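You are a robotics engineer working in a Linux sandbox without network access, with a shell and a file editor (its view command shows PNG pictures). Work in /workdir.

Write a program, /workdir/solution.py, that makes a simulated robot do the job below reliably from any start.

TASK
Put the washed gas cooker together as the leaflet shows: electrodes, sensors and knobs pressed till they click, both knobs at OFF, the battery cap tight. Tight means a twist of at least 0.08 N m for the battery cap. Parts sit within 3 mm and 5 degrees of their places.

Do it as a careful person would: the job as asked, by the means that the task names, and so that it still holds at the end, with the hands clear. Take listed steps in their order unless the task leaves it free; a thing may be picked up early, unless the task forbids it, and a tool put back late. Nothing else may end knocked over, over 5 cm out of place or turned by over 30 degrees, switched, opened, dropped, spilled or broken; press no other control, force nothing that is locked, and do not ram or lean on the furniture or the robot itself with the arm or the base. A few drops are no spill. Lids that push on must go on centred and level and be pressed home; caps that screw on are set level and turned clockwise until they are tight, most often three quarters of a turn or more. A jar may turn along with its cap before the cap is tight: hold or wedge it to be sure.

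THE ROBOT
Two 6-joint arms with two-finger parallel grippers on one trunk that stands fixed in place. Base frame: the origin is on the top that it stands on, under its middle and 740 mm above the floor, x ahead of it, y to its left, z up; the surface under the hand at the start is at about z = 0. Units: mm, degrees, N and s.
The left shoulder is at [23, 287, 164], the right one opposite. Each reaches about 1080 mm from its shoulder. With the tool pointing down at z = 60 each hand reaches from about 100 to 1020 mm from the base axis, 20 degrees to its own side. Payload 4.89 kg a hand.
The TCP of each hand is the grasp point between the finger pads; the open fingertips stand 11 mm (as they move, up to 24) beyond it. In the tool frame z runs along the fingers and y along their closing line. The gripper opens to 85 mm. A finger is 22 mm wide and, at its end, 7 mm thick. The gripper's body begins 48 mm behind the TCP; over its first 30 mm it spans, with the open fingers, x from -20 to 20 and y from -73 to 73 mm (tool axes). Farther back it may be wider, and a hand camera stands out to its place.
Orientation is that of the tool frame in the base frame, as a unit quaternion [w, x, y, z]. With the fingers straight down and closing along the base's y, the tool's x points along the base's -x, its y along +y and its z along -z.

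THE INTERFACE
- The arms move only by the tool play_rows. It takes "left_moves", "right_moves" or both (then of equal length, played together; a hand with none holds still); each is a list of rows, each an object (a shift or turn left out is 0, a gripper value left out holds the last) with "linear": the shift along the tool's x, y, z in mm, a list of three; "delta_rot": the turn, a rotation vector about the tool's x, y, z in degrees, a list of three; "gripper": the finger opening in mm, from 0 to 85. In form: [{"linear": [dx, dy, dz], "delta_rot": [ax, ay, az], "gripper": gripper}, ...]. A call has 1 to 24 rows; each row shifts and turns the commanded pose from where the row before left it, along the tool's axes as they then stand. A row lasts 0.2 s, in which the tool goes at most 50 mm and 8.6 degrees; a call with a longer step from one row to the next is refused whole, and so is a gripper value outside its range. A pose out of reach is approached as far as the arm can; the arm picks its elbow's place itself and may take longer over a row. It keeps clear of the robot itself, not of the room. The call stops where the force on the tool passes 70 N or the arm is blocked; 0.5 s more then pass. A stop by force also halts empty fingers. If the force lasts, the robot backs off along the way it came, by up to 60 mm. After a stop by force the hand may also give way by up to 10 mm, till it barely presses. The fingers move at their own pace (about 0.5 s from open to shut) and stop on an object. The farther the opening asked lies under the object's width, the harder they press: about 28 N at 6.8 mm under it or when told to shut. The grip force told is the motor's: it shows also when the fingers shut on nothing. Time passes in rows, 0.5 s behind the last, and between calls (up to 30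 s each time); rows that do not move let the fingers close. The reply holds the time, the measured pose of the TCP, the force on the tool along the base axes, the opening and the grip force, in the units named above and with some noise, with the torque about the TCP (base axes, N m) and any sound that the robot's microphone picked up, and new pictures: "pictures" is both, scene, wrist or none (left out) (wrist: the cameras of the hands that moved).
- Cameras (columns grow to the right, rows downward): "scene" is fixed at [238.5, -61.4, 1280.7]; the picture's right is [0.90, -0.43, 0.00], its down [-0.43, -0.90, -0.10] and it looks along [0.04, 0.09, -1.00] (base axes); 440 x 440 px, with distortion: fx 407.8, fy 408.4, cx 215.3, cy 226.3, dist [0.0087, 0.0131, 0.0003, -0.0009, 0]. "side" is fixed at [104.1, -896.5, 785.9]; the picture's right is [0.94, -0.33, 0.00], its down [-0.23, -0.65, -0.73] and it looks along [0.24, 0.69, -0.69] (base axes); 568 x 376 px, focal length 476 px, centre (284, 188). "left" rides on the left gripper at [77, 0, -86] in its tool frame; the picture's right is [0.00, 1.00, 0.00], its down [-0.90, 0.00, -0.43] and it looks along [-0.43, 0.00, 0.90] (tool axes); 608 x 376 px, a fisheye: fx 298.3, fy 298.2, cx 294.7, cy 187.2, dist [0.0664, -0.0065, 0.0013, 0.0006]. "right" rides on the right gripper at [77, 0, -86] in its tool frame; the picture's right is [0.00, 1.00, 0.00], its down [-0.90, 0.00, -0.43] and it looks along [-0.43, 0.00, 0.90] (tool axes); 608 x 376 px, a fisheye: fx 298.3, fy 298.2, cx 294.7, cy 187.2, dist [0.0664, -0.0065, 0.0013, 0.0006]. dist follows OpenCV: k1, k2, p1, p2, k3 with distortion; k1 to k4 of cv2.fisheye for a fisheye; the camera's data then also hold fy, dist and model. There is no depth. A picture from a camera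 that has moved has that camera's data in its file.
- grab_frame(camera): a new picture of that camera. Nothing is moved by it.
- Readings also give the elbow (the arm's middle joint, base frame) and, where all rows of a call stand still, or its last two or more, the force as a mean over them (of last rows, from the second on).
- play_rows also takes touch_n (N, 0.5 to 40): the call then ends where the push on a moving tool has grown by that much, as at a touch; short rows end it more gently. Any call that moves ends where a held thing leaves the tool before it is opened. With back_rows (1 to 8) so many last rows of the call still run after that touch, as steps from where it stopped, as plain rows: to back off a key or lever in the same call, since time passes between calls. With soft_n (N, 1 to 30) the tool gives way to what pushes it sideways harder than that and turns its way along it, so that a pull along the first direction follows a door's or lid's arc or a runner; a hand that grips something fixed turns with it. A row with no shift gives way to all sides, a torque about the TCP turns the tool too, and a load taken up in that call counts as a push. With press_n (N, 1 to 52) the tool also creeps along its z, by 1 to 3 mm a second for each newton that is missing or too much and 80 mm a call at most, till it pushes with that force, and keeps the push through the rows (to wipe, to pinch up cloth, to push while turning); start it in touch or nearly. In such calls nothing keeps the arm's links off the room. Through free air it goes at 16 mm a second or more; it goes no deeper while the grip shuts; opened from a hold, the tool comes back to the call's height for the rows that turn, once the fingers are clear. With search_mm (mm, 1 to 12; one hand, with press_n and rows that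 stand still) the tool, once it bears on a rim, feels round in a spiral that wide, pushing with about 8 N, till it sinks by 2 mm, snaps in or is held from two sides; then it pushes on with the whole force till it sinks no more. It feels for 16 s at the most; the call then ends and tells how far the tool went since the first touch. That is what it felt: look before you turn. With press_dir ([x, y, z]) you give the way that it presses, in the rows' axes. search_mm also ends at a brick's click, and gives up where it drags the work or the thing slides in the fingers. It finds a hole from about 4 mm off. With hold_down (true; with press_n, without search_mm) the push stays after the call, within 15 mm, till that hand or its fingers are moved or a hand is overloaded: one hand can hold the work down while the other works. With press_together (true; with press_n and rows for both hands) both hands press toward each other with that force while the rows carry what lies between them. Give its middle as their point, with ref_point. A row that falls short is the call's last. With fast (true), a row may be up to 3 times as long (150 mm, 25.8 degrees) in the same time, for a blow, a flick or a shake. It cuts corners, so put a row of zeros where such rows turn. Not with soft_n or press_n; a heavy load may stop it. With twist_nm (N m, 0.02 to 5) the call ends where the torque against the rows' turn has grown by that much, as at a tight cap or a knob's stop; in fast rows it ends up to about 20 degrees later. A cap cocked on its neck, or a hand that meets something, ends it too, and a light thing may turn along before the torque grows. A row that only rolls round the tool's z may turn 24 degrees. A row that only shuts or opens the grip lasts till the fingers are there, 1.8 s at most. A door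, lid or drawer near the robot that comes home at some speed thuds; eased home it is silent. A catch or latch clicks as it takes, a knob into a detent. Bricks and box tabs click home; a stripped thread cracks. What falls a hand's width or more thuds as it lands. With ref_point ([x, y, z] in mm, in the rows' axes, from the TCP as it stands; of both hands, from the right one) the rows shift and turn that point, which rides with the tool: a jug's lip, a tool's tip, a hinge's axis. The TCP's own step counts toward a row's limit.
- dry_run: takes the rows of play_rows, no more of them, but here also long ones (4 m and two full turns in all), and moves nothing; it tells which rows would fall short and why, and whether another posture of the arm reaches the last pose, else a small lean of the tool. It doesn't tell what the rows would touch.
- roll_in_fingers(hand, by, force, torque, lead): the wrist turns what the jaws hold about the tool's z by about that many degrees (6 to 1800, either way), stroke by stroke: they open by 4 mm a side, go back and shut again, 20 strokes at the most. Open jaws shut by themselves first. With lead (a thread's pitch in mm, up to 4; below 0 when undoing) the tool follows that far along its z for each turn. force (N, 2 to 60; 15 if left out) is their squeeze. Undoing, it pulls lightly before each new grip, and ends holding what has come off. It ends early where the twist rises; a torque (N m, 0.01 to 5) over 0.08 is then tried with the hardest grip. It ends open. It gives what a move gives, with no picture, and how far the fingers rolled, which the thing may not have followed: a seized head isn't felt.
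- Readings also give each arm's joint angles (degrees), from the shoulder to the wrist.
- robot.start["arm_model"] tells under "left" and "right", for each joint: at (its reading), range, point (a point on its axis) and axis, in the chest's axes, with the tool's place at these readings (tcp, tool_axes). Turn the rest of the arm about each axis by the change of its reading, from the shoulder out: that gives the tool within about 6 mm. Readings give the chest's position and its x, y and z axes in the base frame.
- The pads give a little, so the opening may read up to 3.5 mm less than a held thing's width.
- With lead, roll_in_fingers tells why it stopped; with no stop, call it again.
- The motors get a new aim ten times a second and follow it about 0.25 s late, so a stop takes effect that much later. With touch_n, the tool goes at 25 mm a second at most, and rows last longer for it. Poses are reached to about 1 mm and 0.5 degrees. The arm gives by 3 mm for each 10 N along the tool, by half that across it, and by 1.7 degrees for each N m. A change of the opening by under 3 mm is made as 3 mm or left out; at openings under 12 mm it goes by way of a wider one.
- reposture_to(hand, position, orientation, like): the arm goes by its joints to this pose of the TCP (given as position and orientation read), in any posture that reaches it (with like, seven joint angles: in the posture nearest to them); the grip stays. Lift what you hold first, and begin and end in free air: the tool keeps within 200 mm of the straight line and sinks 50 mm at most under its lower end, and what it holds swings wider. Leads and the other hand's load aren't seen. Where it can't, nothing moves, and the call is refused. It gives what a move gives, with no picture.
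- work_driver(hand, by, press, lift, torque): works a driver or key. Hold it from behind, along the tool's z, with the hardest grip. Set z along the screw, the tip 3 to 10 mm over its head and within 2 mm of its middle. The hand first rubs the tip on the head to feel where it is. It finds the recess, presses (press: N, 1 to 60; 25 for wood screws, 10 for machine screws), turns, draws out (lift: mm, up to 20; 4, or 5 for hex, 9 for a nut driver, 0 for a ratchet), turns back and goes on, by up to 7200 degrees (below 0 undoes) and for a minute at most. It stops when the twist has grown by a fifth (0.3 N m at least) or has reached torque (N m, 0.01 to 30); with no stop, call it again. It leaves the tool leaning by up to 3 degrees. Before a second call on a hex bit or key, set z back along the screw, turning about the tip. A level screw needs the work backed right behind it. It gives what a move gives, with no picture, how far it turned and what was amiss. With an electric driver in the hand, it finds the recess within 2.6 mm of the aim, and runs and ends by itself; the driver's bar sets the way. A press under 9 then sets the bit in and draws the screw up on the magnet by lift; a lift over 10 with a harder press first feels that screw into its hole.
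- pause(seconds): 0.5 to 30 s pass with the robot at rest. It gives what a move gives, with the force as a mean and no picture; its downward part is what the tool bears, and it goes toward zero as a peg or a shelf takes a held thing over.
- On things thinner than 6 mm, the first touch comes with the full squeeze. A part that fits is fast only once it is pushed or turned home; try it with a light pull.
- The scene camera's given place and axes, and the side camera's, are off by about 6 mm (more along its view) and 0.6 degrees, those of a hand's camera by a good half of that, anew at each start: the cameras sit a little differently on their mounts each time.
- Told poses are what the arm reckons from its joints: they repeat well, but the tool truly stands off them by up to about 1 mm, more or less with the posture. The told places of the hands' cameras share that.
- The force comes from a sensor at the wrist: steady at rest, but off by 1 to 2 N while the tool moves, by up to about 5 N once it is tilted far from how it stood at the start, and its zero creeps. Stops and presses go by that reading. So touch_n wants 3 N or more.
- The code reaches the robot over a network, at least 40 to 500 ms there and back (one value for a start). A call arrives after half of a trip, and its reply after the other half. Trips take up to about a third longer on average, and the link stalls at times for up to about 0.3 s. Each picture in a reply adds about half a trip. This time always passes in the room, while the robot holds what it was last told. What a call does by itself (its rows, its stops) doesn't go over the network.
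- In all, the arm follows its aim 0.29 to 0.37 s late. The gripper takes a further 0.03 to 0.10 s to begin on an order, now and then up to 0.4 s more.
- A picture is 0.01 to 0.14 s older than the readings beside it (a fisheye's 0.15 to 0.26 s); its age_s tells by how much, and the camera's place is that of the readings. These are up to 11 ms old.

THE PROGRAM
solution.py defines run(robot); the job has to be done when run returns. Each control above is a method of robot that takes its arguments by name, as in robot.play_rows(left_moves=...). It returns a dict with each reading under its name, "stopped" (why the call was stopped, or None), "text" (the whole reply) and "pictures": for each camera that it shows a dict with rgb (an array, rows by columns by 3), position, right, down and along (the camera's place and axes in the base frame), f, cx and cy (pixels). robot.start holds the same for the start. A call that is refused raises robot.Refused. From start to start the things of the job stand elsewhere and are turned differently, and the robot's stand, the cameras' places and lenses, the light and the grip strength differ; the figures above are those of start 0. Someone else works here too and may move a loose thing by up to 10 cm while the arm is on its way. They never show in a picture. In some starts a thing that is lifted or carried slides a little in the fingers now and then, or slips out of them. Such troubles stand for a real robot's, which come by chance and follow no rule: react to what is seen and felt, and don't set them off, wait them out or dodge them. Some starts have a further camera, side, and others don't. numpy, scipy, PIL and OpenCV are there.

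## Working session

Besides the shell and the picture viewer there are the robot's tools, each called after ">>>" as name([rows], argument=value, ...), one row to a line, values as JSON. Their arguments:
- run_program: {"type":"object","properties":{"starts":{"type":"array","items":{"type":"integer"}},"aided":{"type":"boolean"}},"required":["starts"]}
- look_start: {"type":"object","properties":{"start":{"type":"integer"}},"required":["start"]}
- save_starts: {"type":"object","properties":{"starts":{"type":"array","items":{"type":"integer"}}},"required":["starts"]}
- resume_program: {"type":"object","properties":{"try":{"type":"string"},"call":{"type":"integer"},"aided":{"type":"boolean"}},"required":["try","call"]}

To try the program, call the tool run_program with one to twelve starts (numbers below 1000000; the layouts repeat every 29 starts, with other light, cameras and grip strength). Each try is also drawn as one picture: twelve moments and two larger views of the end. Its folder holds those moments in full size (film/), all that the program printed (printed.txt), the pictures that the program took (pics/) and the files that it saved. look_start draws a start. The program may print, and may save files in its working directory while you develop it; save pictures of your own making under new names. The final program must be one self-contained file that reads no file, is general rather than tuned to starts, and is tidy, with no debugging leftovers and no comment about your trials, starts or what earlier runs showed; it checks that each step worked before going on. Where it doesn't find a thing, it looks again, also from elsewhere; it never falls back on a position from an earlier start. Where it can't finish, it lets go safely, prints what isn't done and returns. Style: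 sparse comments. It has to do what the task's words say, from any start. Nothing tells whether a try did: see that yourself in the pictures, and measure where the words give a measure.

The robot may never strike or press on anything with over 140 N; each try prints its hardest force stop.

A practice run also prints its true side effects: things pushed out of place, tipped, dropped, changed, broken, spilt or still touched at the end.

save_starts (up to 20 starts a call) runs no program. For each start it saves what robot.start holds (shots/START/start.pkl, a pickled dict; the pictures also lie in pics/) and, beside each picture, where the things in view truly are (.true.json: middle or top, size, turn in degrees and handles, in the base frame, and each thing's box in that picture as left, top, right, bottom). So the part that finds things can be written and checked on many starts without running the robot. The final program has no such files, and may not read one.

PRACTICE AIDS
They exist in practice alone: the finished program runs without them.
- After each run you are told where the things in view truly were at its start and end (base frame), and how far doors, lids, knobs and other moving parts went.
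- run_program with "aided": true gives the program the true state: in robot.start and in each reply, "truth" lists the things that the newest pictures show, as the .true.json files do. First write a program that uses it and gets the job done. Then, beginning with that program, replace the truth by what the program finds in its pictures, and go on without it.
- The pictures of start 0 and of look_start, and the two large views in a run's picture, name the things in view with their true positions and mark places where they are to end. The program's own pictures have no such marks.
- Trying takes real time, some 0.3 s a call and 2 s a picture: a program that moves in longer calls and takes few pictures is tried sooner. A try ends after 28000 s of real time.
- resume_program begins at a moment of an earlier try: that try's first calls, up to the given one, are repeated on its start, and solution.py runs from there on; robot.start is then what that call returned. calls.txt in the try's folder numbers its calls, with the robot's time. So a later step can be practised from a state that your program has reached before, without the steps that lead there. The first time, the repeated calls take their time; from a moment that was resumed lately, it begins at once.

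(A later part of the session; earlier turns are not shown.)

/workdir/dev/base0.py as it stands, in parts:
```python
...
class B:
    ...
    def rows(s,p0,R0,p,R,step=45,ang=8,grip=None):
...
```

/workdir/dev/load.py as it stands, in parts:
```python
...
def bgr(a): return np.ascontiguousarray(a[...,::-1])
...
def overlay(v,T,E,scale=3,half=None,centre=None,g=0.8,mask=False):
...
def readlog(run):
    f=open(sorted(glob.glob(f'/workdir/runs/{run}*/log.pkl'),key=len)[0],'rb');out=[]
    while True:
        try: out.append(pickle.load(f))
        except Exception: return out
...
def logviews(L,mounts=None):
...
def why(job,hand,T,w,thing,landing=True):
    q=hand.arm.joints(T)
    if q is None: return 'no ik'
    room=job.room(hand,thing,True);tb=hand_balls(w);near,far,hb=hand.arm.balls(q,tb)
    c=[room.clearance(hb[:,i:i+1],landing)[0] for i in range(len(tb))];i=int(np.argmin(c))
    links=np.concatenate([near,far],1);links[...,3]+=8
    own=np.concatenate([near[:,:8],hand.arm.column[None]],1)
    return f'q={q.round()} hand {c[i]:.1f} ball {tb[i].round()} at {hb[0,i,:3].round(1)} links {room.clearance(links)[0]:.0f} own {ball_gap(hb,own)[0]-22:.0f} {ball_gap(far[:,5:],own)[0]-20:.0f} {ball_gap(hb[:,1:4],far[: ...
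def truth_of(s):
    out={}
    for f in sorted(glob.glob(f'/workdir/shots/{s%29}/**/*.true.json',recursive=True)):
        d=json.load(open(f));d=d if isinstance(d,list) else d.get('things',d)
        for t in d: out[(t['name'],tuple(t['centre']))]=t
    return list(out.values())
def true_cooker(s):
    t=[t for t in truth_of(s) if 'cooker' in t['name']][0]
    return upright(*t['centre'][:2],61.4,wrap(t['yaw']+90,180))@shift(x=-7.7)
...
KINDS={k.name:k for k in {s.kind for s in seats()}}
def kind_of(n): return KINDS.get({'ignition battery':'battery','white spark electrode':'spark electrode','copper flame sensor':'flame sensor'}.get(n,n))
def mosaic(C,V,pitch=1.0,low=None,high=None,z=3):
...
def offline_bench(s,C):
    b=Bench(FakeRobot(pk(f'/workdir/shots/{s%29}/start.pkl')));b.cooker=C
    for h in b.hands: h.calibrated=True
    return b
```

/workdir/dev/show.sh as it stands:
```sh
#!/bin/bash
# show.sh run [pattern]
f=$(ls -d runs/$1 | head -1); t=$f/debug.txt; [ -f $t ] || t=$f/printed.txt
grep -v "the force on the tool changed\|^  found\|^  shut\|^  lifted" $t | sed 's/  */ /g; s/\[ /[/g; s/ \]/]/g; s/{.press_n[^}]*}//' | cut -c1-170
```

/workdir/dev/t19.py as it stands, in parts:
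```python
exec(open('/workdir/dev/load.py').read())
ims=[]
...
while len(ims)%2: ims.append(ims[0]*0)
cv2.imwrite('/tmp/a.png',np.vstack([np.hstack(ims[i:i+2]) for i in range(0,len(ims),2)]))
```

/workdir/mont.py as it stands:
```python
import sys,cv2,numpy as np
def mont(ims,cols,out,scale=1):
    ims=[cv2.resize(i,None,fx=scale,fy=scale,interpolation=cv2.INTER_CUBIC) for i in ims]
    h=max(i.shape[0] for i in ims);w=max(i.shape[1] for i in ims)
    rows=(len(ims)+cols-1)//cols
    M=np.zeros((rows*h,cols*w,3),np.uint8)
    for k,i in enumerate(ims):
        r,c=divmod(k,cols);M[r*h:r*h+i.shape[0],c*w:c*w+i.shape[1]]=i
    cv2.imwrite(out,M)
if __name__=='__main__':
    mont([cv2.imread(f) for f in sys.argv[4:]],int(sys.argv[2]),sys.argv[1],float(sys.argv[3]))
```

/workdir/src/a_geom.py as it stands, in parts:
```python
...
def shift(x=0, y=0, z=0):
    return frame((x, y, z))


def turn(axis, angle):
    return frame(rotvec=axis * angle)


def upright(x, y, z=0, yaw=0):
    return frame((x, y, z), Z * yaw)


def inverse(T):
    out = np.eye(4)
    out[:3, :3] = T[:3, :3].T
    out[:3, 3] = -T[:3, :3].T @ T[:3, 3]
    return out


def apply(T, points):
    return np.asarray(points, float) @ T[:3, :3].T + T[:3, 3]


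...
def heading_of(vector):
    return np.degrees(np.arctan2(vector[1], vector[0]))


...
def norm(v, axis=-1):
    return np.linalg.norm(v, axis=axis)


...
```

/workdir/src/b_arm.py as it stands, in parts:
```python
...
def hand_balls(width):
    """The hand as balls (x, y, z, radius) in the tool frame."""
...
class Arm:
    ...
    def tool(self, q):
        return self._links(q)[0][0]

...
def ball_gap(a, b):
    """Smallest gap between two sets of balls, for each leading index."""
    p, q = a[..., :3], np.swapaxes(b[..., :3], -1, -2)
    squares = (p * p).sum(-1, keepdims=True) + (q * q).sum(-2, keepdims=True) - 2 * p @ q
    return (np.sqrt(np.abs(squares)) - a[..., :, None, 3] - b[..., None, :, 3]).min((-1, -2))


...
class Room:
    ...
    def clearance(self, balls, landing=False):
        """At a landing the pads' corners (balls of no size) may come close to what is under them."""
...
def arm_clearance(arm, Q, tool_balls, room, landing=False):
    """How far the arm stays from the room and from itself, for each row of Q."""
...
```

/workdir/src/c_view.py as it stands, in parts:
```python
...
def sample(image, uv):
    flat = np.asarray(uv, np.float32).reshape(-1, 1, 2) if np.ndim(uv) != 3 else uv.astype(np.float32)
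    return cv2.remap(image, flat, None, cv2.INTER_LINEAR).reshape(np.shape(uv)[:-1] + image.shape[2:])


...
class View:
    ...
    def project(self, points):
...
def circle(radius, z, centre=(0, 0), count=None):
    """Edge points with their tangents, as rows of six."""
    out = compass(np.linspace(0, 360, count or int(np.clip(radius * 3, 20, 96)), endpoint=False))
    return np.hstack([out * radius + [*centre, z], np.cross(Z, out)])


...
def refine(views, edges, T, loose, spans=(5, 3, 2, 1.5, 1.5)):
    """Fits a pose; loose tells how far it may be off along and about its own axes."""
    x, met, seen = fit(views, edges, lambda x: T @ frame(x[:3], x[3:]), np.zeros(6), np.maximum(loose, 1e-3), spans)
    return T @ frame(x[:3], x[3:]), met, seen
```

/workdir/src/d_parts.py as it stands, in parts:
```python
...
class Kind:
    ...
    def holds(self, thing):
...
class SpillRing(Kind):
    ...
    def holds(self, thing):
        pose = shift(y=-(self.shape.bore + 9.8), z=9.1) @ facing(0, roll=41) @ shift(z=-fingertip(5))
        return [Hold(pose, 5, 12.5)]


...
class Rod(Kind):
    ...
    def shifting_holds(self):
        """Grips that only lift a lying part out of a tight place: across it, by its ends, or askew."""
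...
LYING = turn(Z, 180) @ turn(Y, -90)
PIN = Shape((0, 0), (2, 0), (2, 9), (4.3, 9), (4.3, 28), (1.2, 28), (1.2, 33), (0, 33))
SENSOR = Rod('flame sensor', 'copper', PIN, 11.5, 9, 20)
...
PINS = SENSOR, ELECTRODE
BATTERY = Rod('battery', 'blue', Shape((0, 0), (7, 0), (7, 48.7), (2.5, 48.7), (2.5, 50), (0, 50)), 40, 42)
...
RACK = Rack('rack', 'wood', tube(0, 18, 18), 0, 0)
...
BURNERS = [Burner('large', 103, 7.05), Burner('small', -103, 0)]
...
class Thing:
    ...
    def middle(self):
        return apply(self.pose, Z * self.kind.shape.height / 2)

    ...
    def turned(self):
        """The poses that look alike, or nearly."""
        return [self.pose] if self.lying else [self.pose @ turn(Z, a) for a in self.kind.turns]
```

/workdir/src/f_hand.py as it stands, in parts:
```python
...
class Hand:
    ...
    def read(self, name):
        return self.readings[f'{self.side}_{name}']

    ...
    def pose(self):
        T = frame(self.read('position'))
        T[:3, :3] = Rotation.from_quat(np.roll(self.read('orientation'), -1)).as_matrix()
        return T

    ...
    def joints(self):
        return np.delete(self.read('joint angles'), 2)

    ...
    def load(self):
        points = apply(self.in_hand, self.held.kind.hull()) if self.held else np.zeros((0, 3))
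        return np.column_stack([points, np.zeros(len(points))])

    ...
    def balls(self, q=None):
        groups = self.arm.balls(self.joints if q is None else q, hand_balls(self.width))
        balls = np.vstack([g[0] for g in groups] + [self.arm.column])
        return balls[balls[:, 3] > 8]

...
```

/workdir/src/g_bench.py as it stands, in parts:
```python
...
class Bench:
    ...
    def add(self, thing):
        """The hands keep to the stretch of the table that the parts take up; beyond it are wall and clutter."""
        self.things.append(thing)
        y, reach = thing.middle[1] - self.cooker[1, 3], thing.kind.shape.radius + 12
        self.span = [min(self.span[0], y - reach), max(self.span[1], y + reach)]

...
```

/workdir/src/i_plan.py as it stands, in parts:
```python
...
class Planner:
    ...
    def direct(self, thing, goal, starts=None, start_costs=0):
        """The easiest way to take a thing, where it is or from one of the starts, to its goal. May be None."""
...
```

```bash
cd /workdir && cat > dev/inhand.py <<'E'
exec(open('/workdir/dev/load.py').read())
import re
def mounts_of(run):
    d=glob.glob(f'/workdir/runs/{run}')[0];f=d+'/debug.txt' if os.path.exists(d+'/debug.txt') else d+'/printed.txt';M={'left':np.zeros(6),'right':np.zeros(6)}
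    for l in open(f):
        if l.startswith('calibrated'): M[l.split()[1]]=np.array(re.findall(r'\[([^\]]*)\]',l)[1].split(),float)
    return M
if __name__=='__main__':
  ims=[]
  for run in sys.argv[1:]:
    V=logviews(readlog(run),mounts_of(run))
    for v in V:
        if v.tag in('flame sensor','spark electrode') and 7<v.width<10.5:
            im=overlay(v,v.tool,np.array([[0,0,0.]]),scale=3,half=(42,62),centre=apply(v.tool,[0,0,30]));cv2.putText(im,f'{run[-2:]} #{v.n}',(5,20),0,.6,(0,255,0),2);ims.append(im)
  while len(ims)%6: ims.append(ims[0]*0)
  cv2.imwrite('/tmp/a.png',np.vstack([np.hstack(ims[i:i+6]) for i in range(0,len(ims),6)]))
E
rm -f /tmp/a.png; python3 dev/inhand.py 016_start3 016_start4 016_start6; for s in 1 4 5 6; do echo S$s; dev/show.sh 016_start$s | awk '/== large spill/{exit}{print}' | grep "plan\|in hand\|down \|pressed\|^[a-z]"; done
```

```text
S1
calibrated left [431.4 10.7 61.5] [1.2 -0.72 -4.72 -0.23 -0. -0.07] 0.72 0.82
calibrated right [431.5 9.8 61.5] [0.25 1.97 -3.56 -0.24 -0.05 0.03] 0.69 0.84
 plan direct left [177. -8. 4.] 0.0 9 [150. 65. -40.] 25.6 [492. 91. 68.]
 in hand [-0.9 -0.1 -0.1] [0. -0. 0.] 0.31 0.51 wide [2.2 0.5 1.1] [-0.3 -7.9 0.3] 0.5 8.8
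 down [-0.3 -0. 10.7] [-1. -0.2 -2.7]
 pressed [0.4 -1.1 2.1] [-4.2 -3.7 20.1] 8.8 [None, 'snap']
 plan shift left [250. -123. 4.] 0.0 9 [75. 164. -0.] 6.5 [464. -262. 4.]
flame sensor: it is not in the hand
 plan shift right [162. -180. 4.] 3.0 9 [153. -79. 20.] 12.4 [264. -158. 4.]
 set down [0. -0. 0.2] [-0.7 1.6 2.] 8.8
 plan direct right [250. -150. 4.] 3.3 9 [42. 155. -7.] 12.6 [504. -110. 68.]
 in hand [-1.4 0.5 -0.2] [-0. -0. 0.] 0.48 0.5 wide [-0.8 -1.4 -1.1] [1.2 0.8 0.] 0.51 8.8
 down [-0.2 -0.2 10.2] [-2.1 2.6 3.]
 pressed [-0.5 -0.6 2.4] [-6.9 -0.8 18.7] 8.8 [None, None]
 plan shift right [241. 144. 4.] 5.0 33 [18. 179. -0.] 12.4 [484. 282. 4.]
 set down [-1. 0.8 -0.2] [-0.4 0.3 0.9] 32.8
 plan direct left [470. 290. 4.] 3.3 9 [42. 155. -7.] 16.1 [488. 145. 68.]
 in hand [-1.9 0. -0.3] [0. -0. 0.] 0.35 0.54 wide [-3.9 0.3 -2.1] [0.3 3.7 1.3] 0.58 8.8
 down [-0.5 -0.2 7.2] [-0.4 0.3 -3.3]
 pressed [0.3 -1. 3.2] [-2.4 -3.5 19.5] 8.8 [None, None]
 plan shift left [109. 57. 4.] 1.5 9 [153. 94. -0.] 7.8 [190. 166. 4.]
 set down [0.1 -0.1 -0.1] [-0.6 -0.4 0.9] 8.8
 plan direct left [190. 150. 4.] 0.0 9 [-110. 110. 30.] 23.3 [500. -66. 68.]
 in hand [-1.2 -0.2 -0.2] [-0. 0. -0.] 0.46 0.54 wide [-1.8 0.6 -1.1] [-0.6 0.9 0.] 0.78 8.8
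 down [0.5 0.3 9.9] [-0.5 0. -1.6]
 pressed [1. 0.4 9.6] [-6.1 1.8 19.6] 8.8 [None, None]
S4
calibrated left [434.8 7.5 61.5] [0.27 -0.53 -2.58 -0.25 0.01 -0.03] 0.7 0.83
calibrated right [435.6 7.7 61.5] [2.87 1.29 4.07 -0.27 0.14 -0.07] 0.7 0.82
 plan direct right [127. -48. 4.] 0.0 9 [-155. 56. 42.] 22.6 [501. 85. 68.]
flame sensor: it is not in the hand
 plan direct right [226. -169. 4.] 3.3 9 [28. 158. -5.] 47.9 [501. 85. 68.]
flame sensor: it is not where it was
 plan direct right [226. -169. 4.] 3.3 9 [28. 158. -5.] 39.5 [501. 85. 68.]
flame sensor: it is not where it was
 plan direct right [226. -168. 5.] 3.3 9 [28. 158. -5.] 39.5 [501. 85. 68.]
flame sensor: it is not where it was
 plan direct right [226. -168. 5.] 3.3 9 [27. 158. -5.] 43.0 [501. 85. 68.]
flame sensor: it is not where it was
 plan direct right [227. -169. 4.] 3.3 9 [27. 158. -5.] 40.0 [501. 85. 68.]
flame sensor: it is not where it was
 plan direct right [226. -168. 4.] 3.3 9 [27. 158. -5.] 43.5 [501. 85. 68.]
flame sensor: it is not where it was
 plan direct right [226. -169. 4.] 3.3 9 [27. 158. -5.] 41.1 [501. 85. 68.]
flame sensor: it is not where it was
 plan direct right [227. -169. 4.] 3.3 9 [31. 157. -5.] 34.0 [501. 85. 68.]
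flame sensor: it is not where it was
 plan direct right [223. -167. 4.] 3.3 9 [-171. 31. 30.] 30.2 [501. 85. 68.]
 in hand [1.1 -0.6 0.1] [0. 0. -0.] 0.38 0.55 wide [0.9 -0.4 -0.5] [0.5 2.9 0.3] 0.43 8.7
 down [-0.2 -0. 1.9] [-0.1 1. -0.6]
 pressed [-0.3 0.3 -1.6] [-7.9 -1. 20.1] 8.7 [None, None]
 plan shift right [69. -120. 4.] 0.0 9 [-169. 62. 0.] 6.7 [464. -264. 4.]
 set down [-0.3 0.5 0.1] [0.1 0. 0.9] 8.7
 plan direct right [450. -272. 4.] 3.3 9 [-42. 155. 7.] 12.1 [501. -116. 68.]
 in hand [-0.2 0.3 -0.] [-0. -0. 0.] 0.5 0.48 wide [-1.1 0.4 0.1] [-0.3 1.7 -0.] 0.68 8.7
 down [-0.3 -0.5 2.4] [0.2 0.4 0.1]
 pressed [0.1 -0.9 -1.5] [-2.7 -0.1 14.9] 8.7 [None, None]
 plan direct left [187. -89. 4.] 3.3 9 [132. 101. -23.] 17.3 [499. 140. 68.]
 in hand [-1. 0.5 -0.2] [-0. -0. -0.] 0.2 0.52 wide [-3.9 -0.7 -2.5] [0.3 3.2 -0.8] 0.52 8.7
 down [-0.3 -1.2 5.8] [3.9 -5.5 -0.9]
 pressed [0.4 -0.4 2.] [2.7 -6.9 19.8] 8.7 [None, None]
 plan direct left [212. 112. 4.] 3.3 9 [166. 45. -29.] 32.4 [500. -71. 68.]
 in hand [-2.1 0.6 -0.4] [-0. -0. -0.] 0.57 0.51 wide [-1.2 0.4 -2.1] [-0.6 0.8 -0.5] 0.63 8.7
 down [-0.4 -0.2 9.5] [3.8 -4.1 -0.1]
 pressed [-0. -0.8 1.2] [1.4 -4.5 19.2] 8.7 [None, 'snap']
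S5
calibrated left [439.7 54.4 61.5] [-1.02 0.12 3.42 -0.26 -0.35 -0.11] 0.64 0.81
calibrated right [440.2 53.7 61.5] [1.3 2.22 5.55 0.04 0.29 0.08] 0.71 0.81
 plan direct left [212. -73. 4.] 0.0 9 [65. 137. -17.] 25.3 [509. 128. 68.]
 in hand [-0.6 -0.4 -0.1] [0. -0. 0.] 0.2 0.51 wide [-2.9 0.8 -1.3] [-0.3 2.5 0.7] 0.68 8.8
 down [0.4 -0.1 9.7] [1.4 -0.5 -1.4]
 pressed [1. -0.4 -3.] [1.1 -1.5 13.9] 8.8 [None, 'snap']
 plan shift left [101. 142. 4.] 0.0 9 [158. 87. -0.] 6.8 [184. -58. 4.]
 set down [0.2 -0.3 0.] [0.2 0.6 0.7] 8.8
 plan direct right [170. -66. 4.] 3.3 9 [-42. 155. 7.] 16.0 [500. -73. 68.]
 in hand [0. 0.4 0.] [-0. 0. -0.] 0.76 0.5 wide [-0.2 0.4 -0.6] [-0.3 1.5 0.] 0.78 8.8
 down [0.1 0.3 7.6] [1. 1.1 -2.1]
 pressed [-0.1 -0.2 -2.] [-3.2 -2.6 21.7] 8.8 [None, None]
 plan direct right [168. 110. 4.] 0.0 9 [-153. 59. 41.] 30.0 [510. 183. 68.]
 in hand [-1. -0.5 -0.1] [0. 0. -0.] 0.58 0.5 wide [-2.2 -0.3 -1.] [-0. 2.8 -0.5] 0.75 8.8
 down [0. 0.3 7.3] [0.6 1.2 -0.2]
 pressed [0.5 -0. -0.4] [2.7 0.1 19.7] 8.8 [None, 'snap']
 plan shift right [266. 172. 4.] 3.0 9 [-34. 177. 0.] 10.1 [170. -83. 4.]
 set down [-0.2 0. -0.7] [-0.7 -0.1 1.1] 8.8
 plan direct right [170. -66. 4.] 0.0 9 [110. 110. -30.] 23.9 [501. -28. 68.]
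spark electrode: it is not where it was
 plan direct left [169. -66. 4.] 0.0 9 [139. 81. -37.] 26.4 [501. -28. 68.]
 in hand [0.2 0.1 -0.] [0. -0. 0.] 0.39 0.52 wide [-1.8 0.7 -0.7] [-0.6 1.5 0.] 0.56 8.8
 down [0.7 -0.6 10.1] [1.6 -2.1 -0.5]
 pressed [0.4 -0.4 2.2] [-0.5 -4.8 19.1] 8.8 [None, 'snap']
S6
calibrated right [437. -100.7 61.6] [-2.51 0.26 6.91 -0.24 -0.04 0.07] 0.72 0.81
calibrated left [438.1 -100.2 61.5] [-3.38 2.49 4.84 -0.15 0.28 0.24] 0.63 0.8
 plan direct left [149. -112. 4.] 0.0 9 [91. 124. -24.] 26.0 [505. -24. 68.]
 in hand [-0.9 -0. -0.2] [0. -0. 0.] 0.32 0.48 wide [-2.6 -0.7 -0.7] [0.3 2.6 -0.6] 0.61 8.7
 down [0.1 -0.1 9.3] [0.3 1.1 0.8]
 pressed [-0.3 0.4 -0.1] [-3.8 2.1 15.] 8.7 [None, None]
 plan shift right [96. -136. 4.] 0.0 9 [54. 172. -0.] 11.1 [382. -366. 4.]
 set down [0.5 0.1 -0.1] [0.3 -0.4 0.6] 8.7
 plan direct right [390. -380. 4.] 3.3 9 [-146. 84. 26.] 13.3 [500. -225. 68.]
 in hand [-0.9 0.2 -0.] [0. 0. 0.] 0.76 0.54 wide [0.6 -0.8 0.7] [-0. -2.5 -2.2] 0.64 8.7
 down [0.4 0.1 2.6] [3.1 3.4 1.6]
 pressed [0.4 -0.7 -1.] [1.5 4. 15.6] 8.7 [None, None]
 plan direct left [194. -68. 4.] 3.3 9 [84. 139. -15.] 16.2 [505. 30. 68.]
 in hand [-1.1 -0.7 -0.1] [0. 0. -0.] 0.4 0.44 wide [-3.6 -0.7 -0.6] [0.8 4. 0.5] 0.82 8.7
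 down [-0.2 0.3 8.5] [0.6 -0.2 0.]
 pressed [-0.8 -0.1 -1.1] [-6.4 1.2 20.] 8.7 [None, 'snap']
 plan shift left [110. -69. 4.] 3.0 9 [-87. -142. -11.] 8.2 [150. -97. 4.]
 set down [0.2 -0.9 0.] [-0.2 0.4 1.5] 9.3
 plan direct left [150. -80. 4.] 0.0 9 [110. 110. -30.] 24.6 [500. -181. 68.]
 in hand [0.6 -0.8 0.1] [0. 0. -0.] 0.36 0.48 wide [0.1 -0.6 0.2] [0.4 -3.8 -0.2] 0.37 8.7
 down [0.5 0.4 11.3] [0.1 0.4 2.6]
 pressed [1.1 0.3 10.7] [-2.2 3.2 19.2] 8.7 [None, None]
```

View /tmp/a.png

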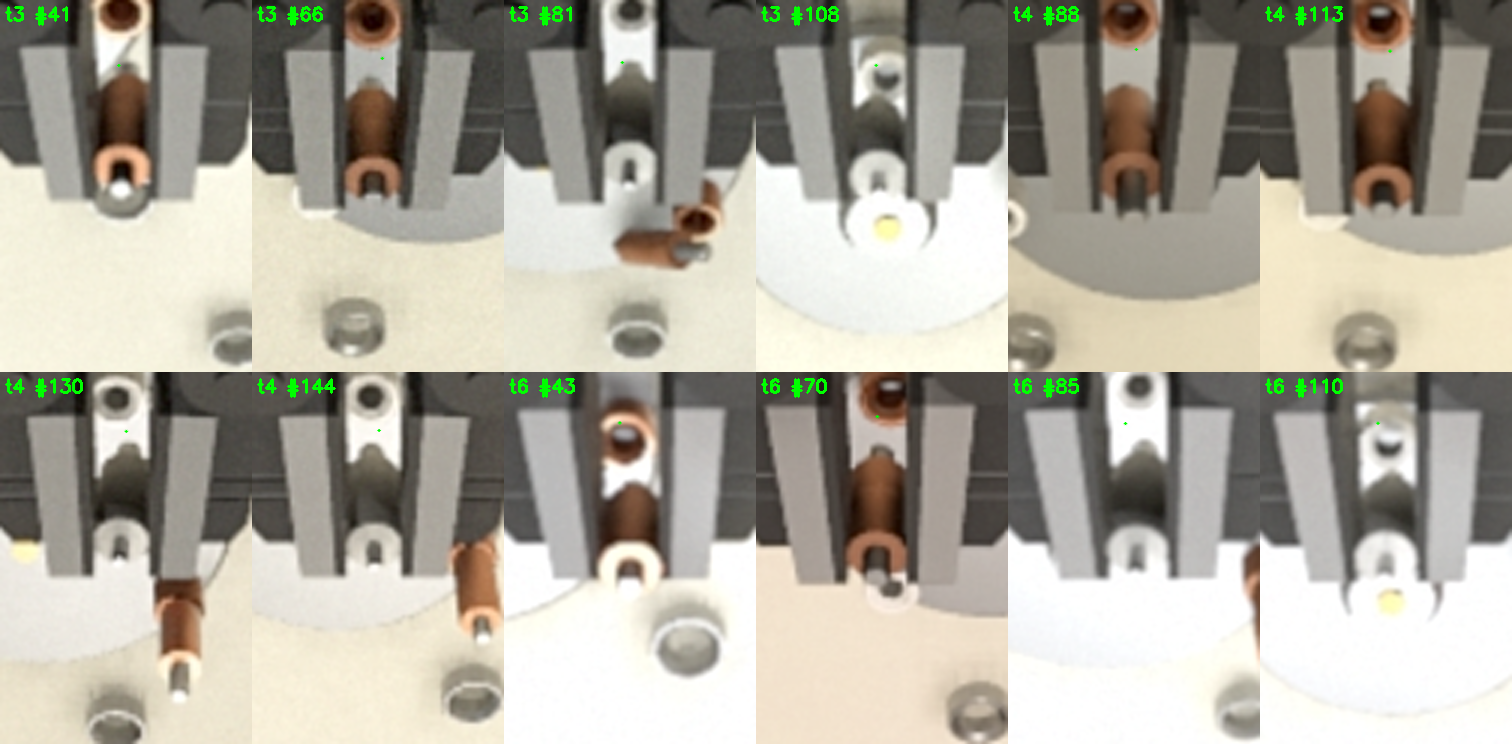

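```bash
cd /workdir && cat >> dev/load.py <<'E'
import re
def textof(run):
    d=glob.glob(f'/workdir/runs/{run}')[0];return open(d+'/debug.txt' if os.path.exists(d+'/debug.txt') else d+'/printed.txt').read()
def mounts_of(run):
    M={'left':np.zeros(6),'right':np.zeros(6)}
    for l in textof(run).split('\n'):
        if l.startswith('calibrated'): M[l.split()[1]]=np.array(re.findall(r'\[([^\]]*)\]',l)[1].split(),float)
    return M
def grid(ims,n,f='/tmp/a.png'):
    ims=list(ims)
    while len(ims)%n: ims.append(ims[0]*0)
    cv2.imwrite(f,np.vstack([np.hstack(ims[i:i+n]) for i in range(0,len(ims),n)]))
def label(im,t): cv2.putText(im,t,(5,18),0,.55,(0,255,0),2);return im
E
grep -h -A8 '"white spark\|"copper fl' shots/0/pics/000_scene.true.json | tr -d '\n ' | cut -c1-600; echo; cat > /tmp/q.py <<'E'
exec(open('/workdir/dev/load.py').read())
ims=[]
for run in ('016_start3','016_start4','016_start5'):
    V=logviews(readlog(run),mounts_of(run))
    for v in V:
        if v.tag in('flame sensor','spark electrode') and 16<v.width<19.5 and v.tool[2,3]<75 and v.tool[2,2]<-.6:
            g=v.tool@shift(z=55);c=apply(g,[6,0,18]);c[2]=4.3
            ims.append(label(overlay(v,v.tool,np.array([[0,0,-50.]]),scale=4,half=(25,48),centre=c),f'{run[-2:]} #{v.n}'))
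grid(ims[:24],8)
E
rm -f /tmp/a.png; python3 /tmp/q.py
```

```text
{"time_s":0.0,"things":[{"name":"gascookerbody","centre":[455.0,11.0,43.0],"size":[420.0,278.0,85.0],"yaw":-91.0,"tilt":0,"foot_top_z":[0.0,85.0],"box":[203,134,342,298]},{"name":"largespillring","centre":[190.0,294.0,8.0],"size":[127.0,127.0,15.0],"yaw":101.0,"tilt":0,"foot_top_z":[0.0,15.0],"box":[135,150,176,190]},{"name":"largeburnerhead","centre":[272.0,-484.0,10.0],"size":[59.0,59.0,20.0],"yaw":13.0,"tilt":0,"foot_top_z":[0.0,21.0],"box":[281,381,302,402]},{"name":"largeflamering","centre":[40.0,190.0,6.0],"size":[59.0,59.0,12.0],"yaw":-7.0,"tilt":0,"foot_top_z":[0.0,12.0],"box":[116,211
```

View /tmp/a.png

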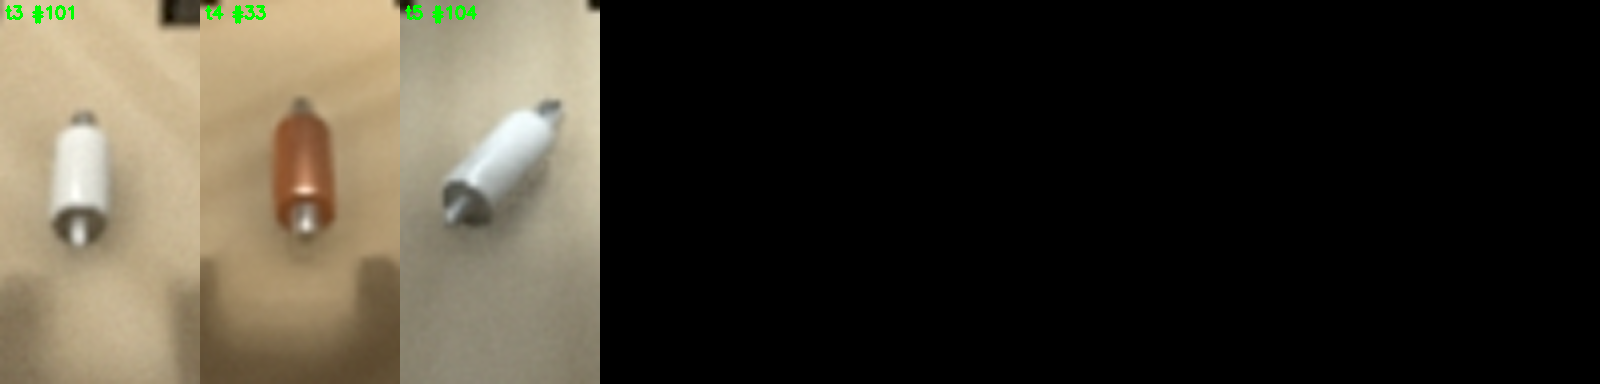

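```bash
cd /workdir && cat > /tmp/q.py <<'E'
exec(open('/workdir/dev/load.py').read())
print([ (t['name'],t['size'],t['foot_top_z']) for s in (0,28,9) for t in truth_of(s) if kind_of(t['name']) in PINS])
ims=[]
for run in ('016_start1','016_start3','016_start4','016_start5','016_start6'):
    V=logviews(readlog(run),mounts_of(run));tx=textof(run).split('\n')
    for i,l in enumerate(tx):
        if l.startswith('  plan shift') and tx[i+1].startswith('  look'):
            n=int(tx[i-1].split('#')[1].split()[0]);v=[v for v in V if v.n>n][0]
            m=np.array(re.findall(r'\[([^\]]*)\]',l)[0].split(),float);f=np.array(re.findall(r'\[([^\]]*)\]',tx[i+1])[0].split(),float)
            k=KINDS[' '.join(tx[i-1].split()[1:3])];T=upright(*f,heading_of(m-f))@LYING
            T,met,seen=refine([v],k.edges,T,(.1,3,3,8,.1,0),(8,5,3,2,1.5,1.5))
            ch=np.stack(np.meshgrid(np.arange(-9,9,.1),np.arange(40,-7,-.1)),-1);P=apply(T,np.dstack([0*ch[...,0],ch]))
            im=bgr(sample(v.rgb,v.project(P)));im=(255*im/im.max()).astype(np.uint8)
            for r,z in PIN.profile:
                for s in(-1,1): cv2.circle(im,(int((s*r+9)*10),int((40-z)*10)),2,(0,255,0),-1)
            ims.append(label(im,f'{run[-1]} #{v.n} {met:.2f}'));print(np.round(apply(inverse(T),v.eye)))
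grid(ims,9)
E
rm -f /tmp/a.png; python3 /tmp/q.py
```

```text
[('white spark electrode', [9.0, 9.0, 33.0], [0.0, 9.0]), ('copper flame sensor', [9.0, 9.0, 33.0], [0.0, 9.0]), ('white spark electrode', [9.0, 9.0, 33.0], [0.0, 9.0]), ('copper flame sensor', [9.0, 9.0, 33.0], [9.0, 42.0]), ('white spark electrode', [9.0, 9.0, 33.0], [0.0, 9.0]), ('copper flame sensor', [9.0, 9.0, 33.0], [0.0, 9.0])]
[164.   1. -61.]
[183.   1.  54.]
[165. -76.  19.]
[161. -24. -56.]
[163.  -1.  93.]
[183.  -1.  55.]
[158.   2.  90.]
[157.  -1.  94.]
[157. -38. -43.]
[156.   3. -54.]
[174.  -6.  55.]
```

View /tmp/a.png

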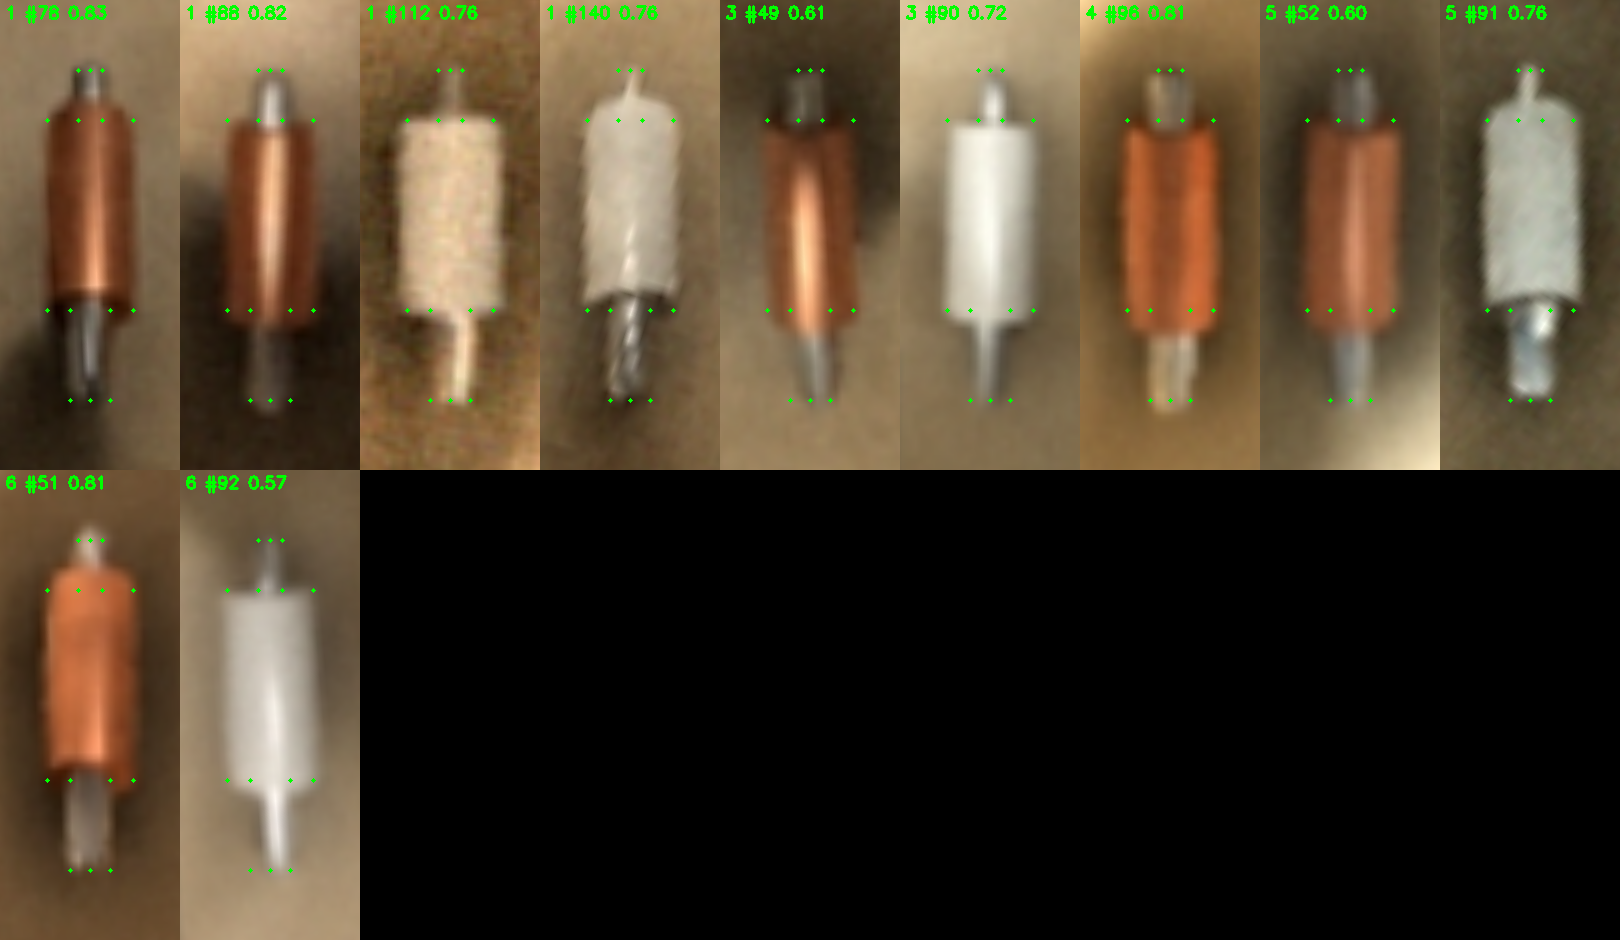

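```bash
cd /workdir && cat >> dev/load.py <<'E'
KINDS['rack']=RACK
def bench_from_log(run):
    tx=textof(run).split('\n');s=int(run.split('start')[1]);C=true_cooker(s);b=offline_bench(s,C)
    for l in tx:
        if l.startswith('=='): break
        if l.startswith('  found'):
            k=KINDS[l[8:l.index('[')].strip()];m=np.array(re.findall(r'\[([^\]]*)\]',l)[0].split(),float);a=float(l.split(']')[1].split()[0])
            T=upright(*m,a)@shift(-k.shape.height/2)@LYING if isinstance(k,Rod) and m[2]<15 else upright(*m[:2],round(m[2]-k.shape.height/2)*(isinstance(k,Rod)),a)
            b.add(Thing(k,T))
    return b
def why(b,hand,T,w,thing,landing=True):
    q=hand.arm.joints(T)
    if q is None: return 'no ik'
    room=b.room(hand,thing,True);tb=hand_balls(w);near,far,hb=hand.arm.balls(q,tb)
    c=[room.clearance(hb[:,i:i+1],landing)[0] if tb[i,3]>0 or i%4==0 else 99 for i in range(len(tb))];i=int(np.argmin(c))
    links=np.concatenate([near,far],1);links[:,2:,3]+=8;links[:,:4,2]+=90
    own=np.concatenate([near[:,:8],hand.arm.column[None]],1)
    return f'q={q.round()} hand {c[i]:.1f} ball {tb[i].round()} at {hb[0,i,:3].round(1)} links {room.clearance(links)[0]:.0f} own {ball_gap(hb,own)[0]-22:.0f} {ball_gap(far[:,5:],own)[0]-20:.0f} {ball_gap(hb[:,1:4],far[:,:9])[0]-12:.0f}'
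def best_why(b,thing,holds,poses,n=3):
    for hand in b.hands:
        room=b.room(hand,thing,True);rows=[]
        for h in holds:
            for P in poses:
                q=hand.arm.joints(P@h.pose)
                if q is not None: rows.append((arm_clearance(hand.arm,q[None],np.vstack([hand_balls(h.width),hand_balls(h.opening)[4:]]),room,True)[0],h,P))
        for c,h,P in sorted(rows,key=lambda r:-r[0])[:n]: print('  ',hand.side,round(c,1),'cost',round(h.cost,1),why(b,hand,P@h.pose,h.opening,thing))
E
cat > /tmp/q.py <<'E'
exec(open('/workdir/dev/load.py').read())
for run,k,xy in(('016_start2',SENSOR,(141,247)),('016_start5',BATTERY,(282,3)),('016_start6',BURNERS[0].spill_ring,(117,145))):
    b=bench_from_log(run);t=min(b.things,key=lambda t:norm(t.middle[:2]-xy));print(run,t.kind.name,t.middle)
    if k is not SENSOR: b.things=[x for x in b.things if x.kind not in PINS]
    best_why(b,t,k.shifting_holds() if t.lying else k.holds(t),t.turned())
    print([(x.kind.name,x.middle.round()) for x in b.things if norm(x.middle-t.middle)<120])
E
python3 /tmp/q.py; grep -B2 -A6 "stopped on its way" runs/016_start3/printed.txt | cut -c1-250 | head -12; sed -n 70,73p runs/016_start3/calls.txt
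```

```text
016_start2 flame sensor [141. 248.   4.]
   left -11.0 cost 9.0 q=[ 29.  -9. 148. 110.  95.  -9.] hand 11.1 ball [  0. -23.  10.   6.] at [124.3 231.2  17.1] links 99 own 25 70 66
   left -11.0 cost 18.0 q=[ 35.  -7. 148. 112.  99. -16.] hand 11.8 ball [  0. -27.  10.   6.] at [119.4 232.6  17.8] links 108 own 43 74 57
   left -11.0 cost 7.5 q=[ 22. -11. 150. 109.  91.  -2.] hand 10.7 ball [  0. -20.  11.   6.] at [130.3 230.8  16.7] links 90 own 7 62 73
   right -49.5 cost 20.4 q=[ 57.  35. 114. 167.  51. 118.] hand -49.5 ball [ 82.   0. -98.  24.] at [149.5 236.3 152.3] links 21 own 387 201 117
   right -51.4 cost 11.4 q=[ 56.  36. 107. 148.  48.  97.] hand -51.4 ball [ 82.   0. -98.  24.] at [150.3 239.2 152.3] links 18 own 400 214 126
   right -52.7 cost 9.9 q=[ 56.  37.  99. 128.  49.  77.] hand -52.7 ball [ 82.   0. -98.  24.] at [152.3 242.4 152.3] links 14 own 407 223 132
[('rack', array([245., 200.,   9.])), ('knob bezel', array([140., 140.,   4.])), ('battery', array([220., 319.,  25.])), ('flame sensor', array([141., 248.,   4.])), ('spark electrode', array([181., 298.,   4.])), ('spark electrode', array([210., 178.,   4.]))]
016_start5 battery [282.   4.  25.]
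   left 17.1 cost 0.0 q=[  45.   10.  125.  135.   90. -135.] hand 17.1 ball [11. 20. 13.  0.] at [293.  -16.5  51.6] links 108 own 306 174 102
   left 17.1 cost 0.0 q=[ 45.  10. 125. 135.  90.  45.] hand 17.2 ball [-11. -14.  13.   0.] at [293.   -9.5  51.6] links 108 own 284 174 102
   left 14.9 cost 3.0 q=[  41.   12.  120.  123.   82. -140.] hand 15.2 ball [  0.  28. -24.  20.] at [289.2 -24.5  89.8] links 104 own 307 188 107
   right 17.1 cost 0.0 q=[ 46.  11. 124. 135.  90.  46.] hand 17.2 ball [-11. -14.  13.   0.] at [293.   -9.5  51.6] links 108 own 292 177 103
   right 17.1 cost 0.0 q=[  46.   11.  124.  135.   90. -134.] hand 17.1 ball [11. 20. 13.  0.] at [293.  -16.5  51.6] links 108 own 313 177 102
   right 14.9 cost 3.0 q=[  42.   13.  119.  122.   82. -139.] hand 15.2 ball [  0.  28. -24.  20.] at [289.2 -24.5  89.8] links 104 own 313 191 107
[('rack', array([243.,  51.,   9.])), ('battery', array([282.,   4.,  25.]))]
016_start6 large spill ring [117.  144.    7.1]
   left 3.5 cost 0 q=[ 55.  20. 117.  96.  93.  86.] hand 3.5 ball [  0. -14.  11.   6.] at [155.2  77.9   9.5] links 71 own 225 195 86
   left 3.5 cost 0 q=[ 98.   7. 151. 151. 131.  11.] hand 3.5 ball [  0. -14.  11.   6.] at [ 40.6 144.    9.5] links 5 own 101 51 34
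   left 3.5 cost 0 q=[  6.  -5. 150. 109.  68. 118.] hand 3.5 ball [  0. -14.  11.   6.] at [183.1 182.2   9.5] links 23 own 65 64 102
   right 3.5 cost 0 q=[ 47.  29. 109. 116.  54. -35.] hand 3.5 ball [  0. -14.  11.   6.] at [190.8 124.2   9.5] links 33 own 321 211 102
   right 3.5 cost 0 q=[ 45.  22. 140. 174.  51.  20.] hand 3.5 ball [  0. -14.  11.   6.] at [155.2  77.9   9.5] links 78 own 234 117 117
   right 3.5 cost 0 q=[ 54.  39.  86.  92.  65. -58.] hand 3.5 ball [  0. -14.  11.   6.] at [190.8 163.8   9.5] links 52 own 361 236 95
[('large spill ring', array([117., 144.,   7.]))]
== spark electrode 0 # 71 255.1
  plan direct left [167.  72.   4.] 3.3 9 [172.  26. -30.] 18.0 [495. 135.  68.]
spark electrode: the right arm was stopped on its way
== spark electrode 1 # 72 259.8
  plan direct left [167.  72.   4.] 3.3 9 [172.  26. -30.] 14.0 [495. 135.  68.]
  look [152.1  66.7   4.3] [0.8 1.2] 0.71 1.0 0.6847905076660326 [0. 0.] [0.68 0.54]
   #76 play_rows {'touch_n': 3} stopped in row 14 (left hand): the force on the tool changed by as much as was asked; the commanded pose now l 
  at [ 0.7 -0.1  0.4] [-0.5 -0.3  1.8]
  shut [ 0.7 -0.2  0.4] [-0.5 -0.3  1.7] 8.9
70 253.2 s play_rows
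71 255.1 s play_rows
72 259.8 s play_rows
73 265.7 s play_rows
```

```bash
cd /workdir && cat > /tmp/q.py <<'E'
exec(open('/workdir/dev/load.py').read())
L=readlog('016_start3');print(L[72][2]['text'][:900]);print(len(L[72][1]['right_moves']))
for run in ('016_start1','016_start2','016_start3','016_start4','016_start5','016_start6'):
    L=readlog(run);print(run,[(i,l[3][:8],l[2]['heard']) for i,l in enumerate(L) if 'heard' in l[2]], {k for l in L[1:] for k in l[2] if not k.startswith(('left_','right_'))})
b=bench_from_log('016_start5');P=Planner(b)
for seat in b.seats:
    t=[t for t in b.loose if t.kind is seat.kind][0]
    if seat.kind is BATTERY: print(P.direct(t,b.cooker@seat.pose) is not None);best_why(b,t,t.kind.holds(t),[b.cooker@seat.pose@turn(Z,a) for a in range(0,360,15)],2);break
    t.pose=b.cooker@seat.pose;t.seated=True
E
python3 /tmp/q.py; grep "found battery \|found rack" runs/016_start5/printed.txt
```

```text
time_s: 259.8
left_position: [251.0, 350.0, 644.6]
left_orientation: [0.002, -0.19, 0.982, 0.004]
left_contact_force: [0.3, -0.2, 0.7]
left_moment: [0.05, 0.04, -0.02]
left_width: 17.5
left_grasp_force: 0.1
left_joint angles: [-20.4, -22.2, 0.0, 55.2, 33.4, 90.4, 1.5]
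left_elbow: [-87.8, 358.1, 558.0]
right_position: [249.9, -348.4, 644.2]
right_orientation: [0.006, 0.193, 0.981, -0.003]
right_contact_force: [0.5, -0.6, 0.4]
right_moment: [0.11, 0.1, -0.01]
right_width: 17.5
right_grasp_force: 0.0
right_joint angles: [-20.3, -22.6, 0.0, 55.6, 33.7, 90.2, 1.8]
right_elbow: [-91.0, -356.9, 555.9]
right joints allow a turn about the tool's z of: [170.0, -170.0]
chest position: [0.0, 0.0, 164.1]
chest axes: [[1.0, -0.0001, 0.0], [0.0001, 1.0, 0.0], [0.0, 0.0, 1.0]]
18
016_start1 [(75, 'flame se', 'snap')] {'pictures', "right joints allow a turn about the tool's z of", 'stopped in row 7 (left hand)', 'stopped in row 2 (left hand)', 'heard', 'stopped in row 10 (left hand)', 'stopped in row 4 (left hand)', "left joints allow a turn about the tool's z of", 'chest axes', 'stopped in row 3 (right hand)', 'stopped in row 16 (right hand)', 'stopped in row 14 (left hand)', 'stopped in row 9 (left hand)', 'chest position', 'stopped in row 3 (left hand)', 'stopped in row 15 (left hand)', 'text', 'stopped in row 13 (left hand)', 'time_s', 'stopped in row 15 (right hand)', 'stopped in row 12 (left hand)', 'stopped', 'stopped in row 9 (right hand)'}
016_start2 [(44, 'flame se', 'snap')] {'chest position', 'pictures', "right joints allow a turn about the tool's z of", "left joints allow a turn about the tool's z of", 'text', 'the right wrist leant on something, up to 4 N', 'time_s', 'chest axes', 'stopped in row 15 (right hand)', 'stopped', 'stopped in row 6 (right hand)', 'heard', 'the right wrist leant on something, up to 7 N'}
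016_start3 [(69, 'flame se', 'snap'), (87, 'spark el', 'snap'), (292, 'gas knob', 'snap'), (310, 'gas knob', 'snap')] {'pictures', "right joints allow a turn about the tool's z of", 'stopped in row 8 (right hand)', 'stopped in row 7 (left hand)', 'heard', 'stopped in row 6 (right hand)', 'stopped in row 5 (right hand)', 'stopped in row 11 (right hand)', "left joints allow a turn about the tool's z of", 'stopped in row 13 (right hand)', 'chest axes', 'stopped in row 12 (right hand)', 'stopped in row 8 (left hand)', 'stopped in row 16 (right hand)', 'stopped in row 14 (left hand)', 'stopped in row 9 (left hand)', 'chest position', 'stopped in row 3 (left hand)', 'stopped in row 15 (left hand)', 'text', 'stopped in row 13 (left hand)', 'time_s', 'stopped in row 15 (right hand)', 'stopped in row 7 (right hand)', 'stopped', 'stopped in row 9 (right hand)', 'strokes', 'fingers rolled'}
016_start4 [(147, 'spark el', 'snap'), (343, 'gas knob', 'snap'), (357, 'gas knob', 'snap')] {'pictures', "right joints allow a turn about the tool's z of", 'stopped in row 8 (right hand)', 'stopped in row 6 (left hand)', 'stopped in row 7 (left hand)', 'heard', 'stopped in row 6 (right hand)', 'stopped in row 5 (left hand)', 'stopped in row 5 (right hand)', 'stopped in row 10 (left hand)', "left joints allow a turn about the tool's z of", 'stopped in row 13 (right hand)', 'chest axes', 'stopped in row 14 (left hand)', 'stopped in row 9 (left hand)', 'chest position', 'stopped in row 14 (right hand)', 'stopped in row 3 (left hand)', 'stopped in row 13 (left hand)', 'text', 'time_s', 'stopped in row 15 (right hand)', 'stopped in row 7 (right hand)', 'stopped', 'stopped in row 10 (right hand)', 'stopped in row 9 (right hand)', 'strokes', 'fingers rolled'}
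016_start5 [(48, 'flame se', 'snap'), (87, 'spark el', 'snap'), (120, 'spark el', 'snap')] {'pictures', "right joints allow a turn about the tool's z of", 'stopped in row 8 (right hand)', 'stopped in row 6 (left hand)', 'stopped in row 7 (left hand)', 'heard', 'stopped in row 6 (right hand)', 'stopped in row 10 (left hand)', "left joints allow a turn about the tool's z of", 'chest axes', 'stopped in row 8 (left hand)', 'stopped in row 14 (left hand)', 'stopped in row 9 (left hand)', 'chest position', 'stopped in row 3 (left hand)', 'stopped in row 14 (right hand)', 'stopped in row 15 (left hand)', 'text', 'stopped in row 13 (left hand)', 'time_s', 'stopped in row 15 (right hand)', 'stopped in row 7 (right hand)', 'stopped in row 12 (left hand)', 'stopped', 'stopped in row 4 (right hand)', 'stopped in row 9 (right hand)'}
016_start6 [(89, 'spark el', 'snap')] {'chest position', 'stopped in row 3 (left hand)', 'stopped in row 4 (left hand)', 'pictures', "right joints allow a turn about the tool's z of", "left joints allow a turn about the tool's z of", 'text', 'stopped in row 15 (left hand)', 'time_s', 'chest axes', 'stopped in row 15 (right hand)', 'stopped in row 7 (right hand)', 'stopped', 'stopped in row 10 (right hand)', 'stopped in row 16 (right hand)', 'heard', 'stopped in row 14 (left hand)', 'stopped in row 9 (left hand)'}
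True
   left 14.2 cost 10.5 q=[  51.   13.  140.  184.  121. -139.] hand 17.1 ball [  0. -22.  11.   6.] at [354.8  76.1  89.4] links 92 own 288 116 67
   left 14.2 cost 10.5 q=[ 13.   3. 150. 175.  53. 125.] hand 17.1 ball [ 0. 22. 11.  6.] at [336.5  53.2  89.4] links 99 own 210 60 114
   right 14.2 cost 10.5 q=[  60.   22.  123.  169.  126. -127.] hand 17.1 ball [ 0. 22. 11.  6.] at [354.   33.2  89.4] links 54 own 362 179 68
   right 14.2 cost 10.5 q=[ 37.  17. 139. 195.  76. 163.] hand 17.1 ball [ 0. 22. 11.  6.] at [374.7  40.2  89.4] links 99 own 303 128 93
  found rack [243.  51.   9.] 0 0.76
  found battery cap [141.  37.  12.] 0 0.88
  found battery [282.   4.  25.] 0 0.56
  found battery [406. 682.   7.] 0 0.54
```

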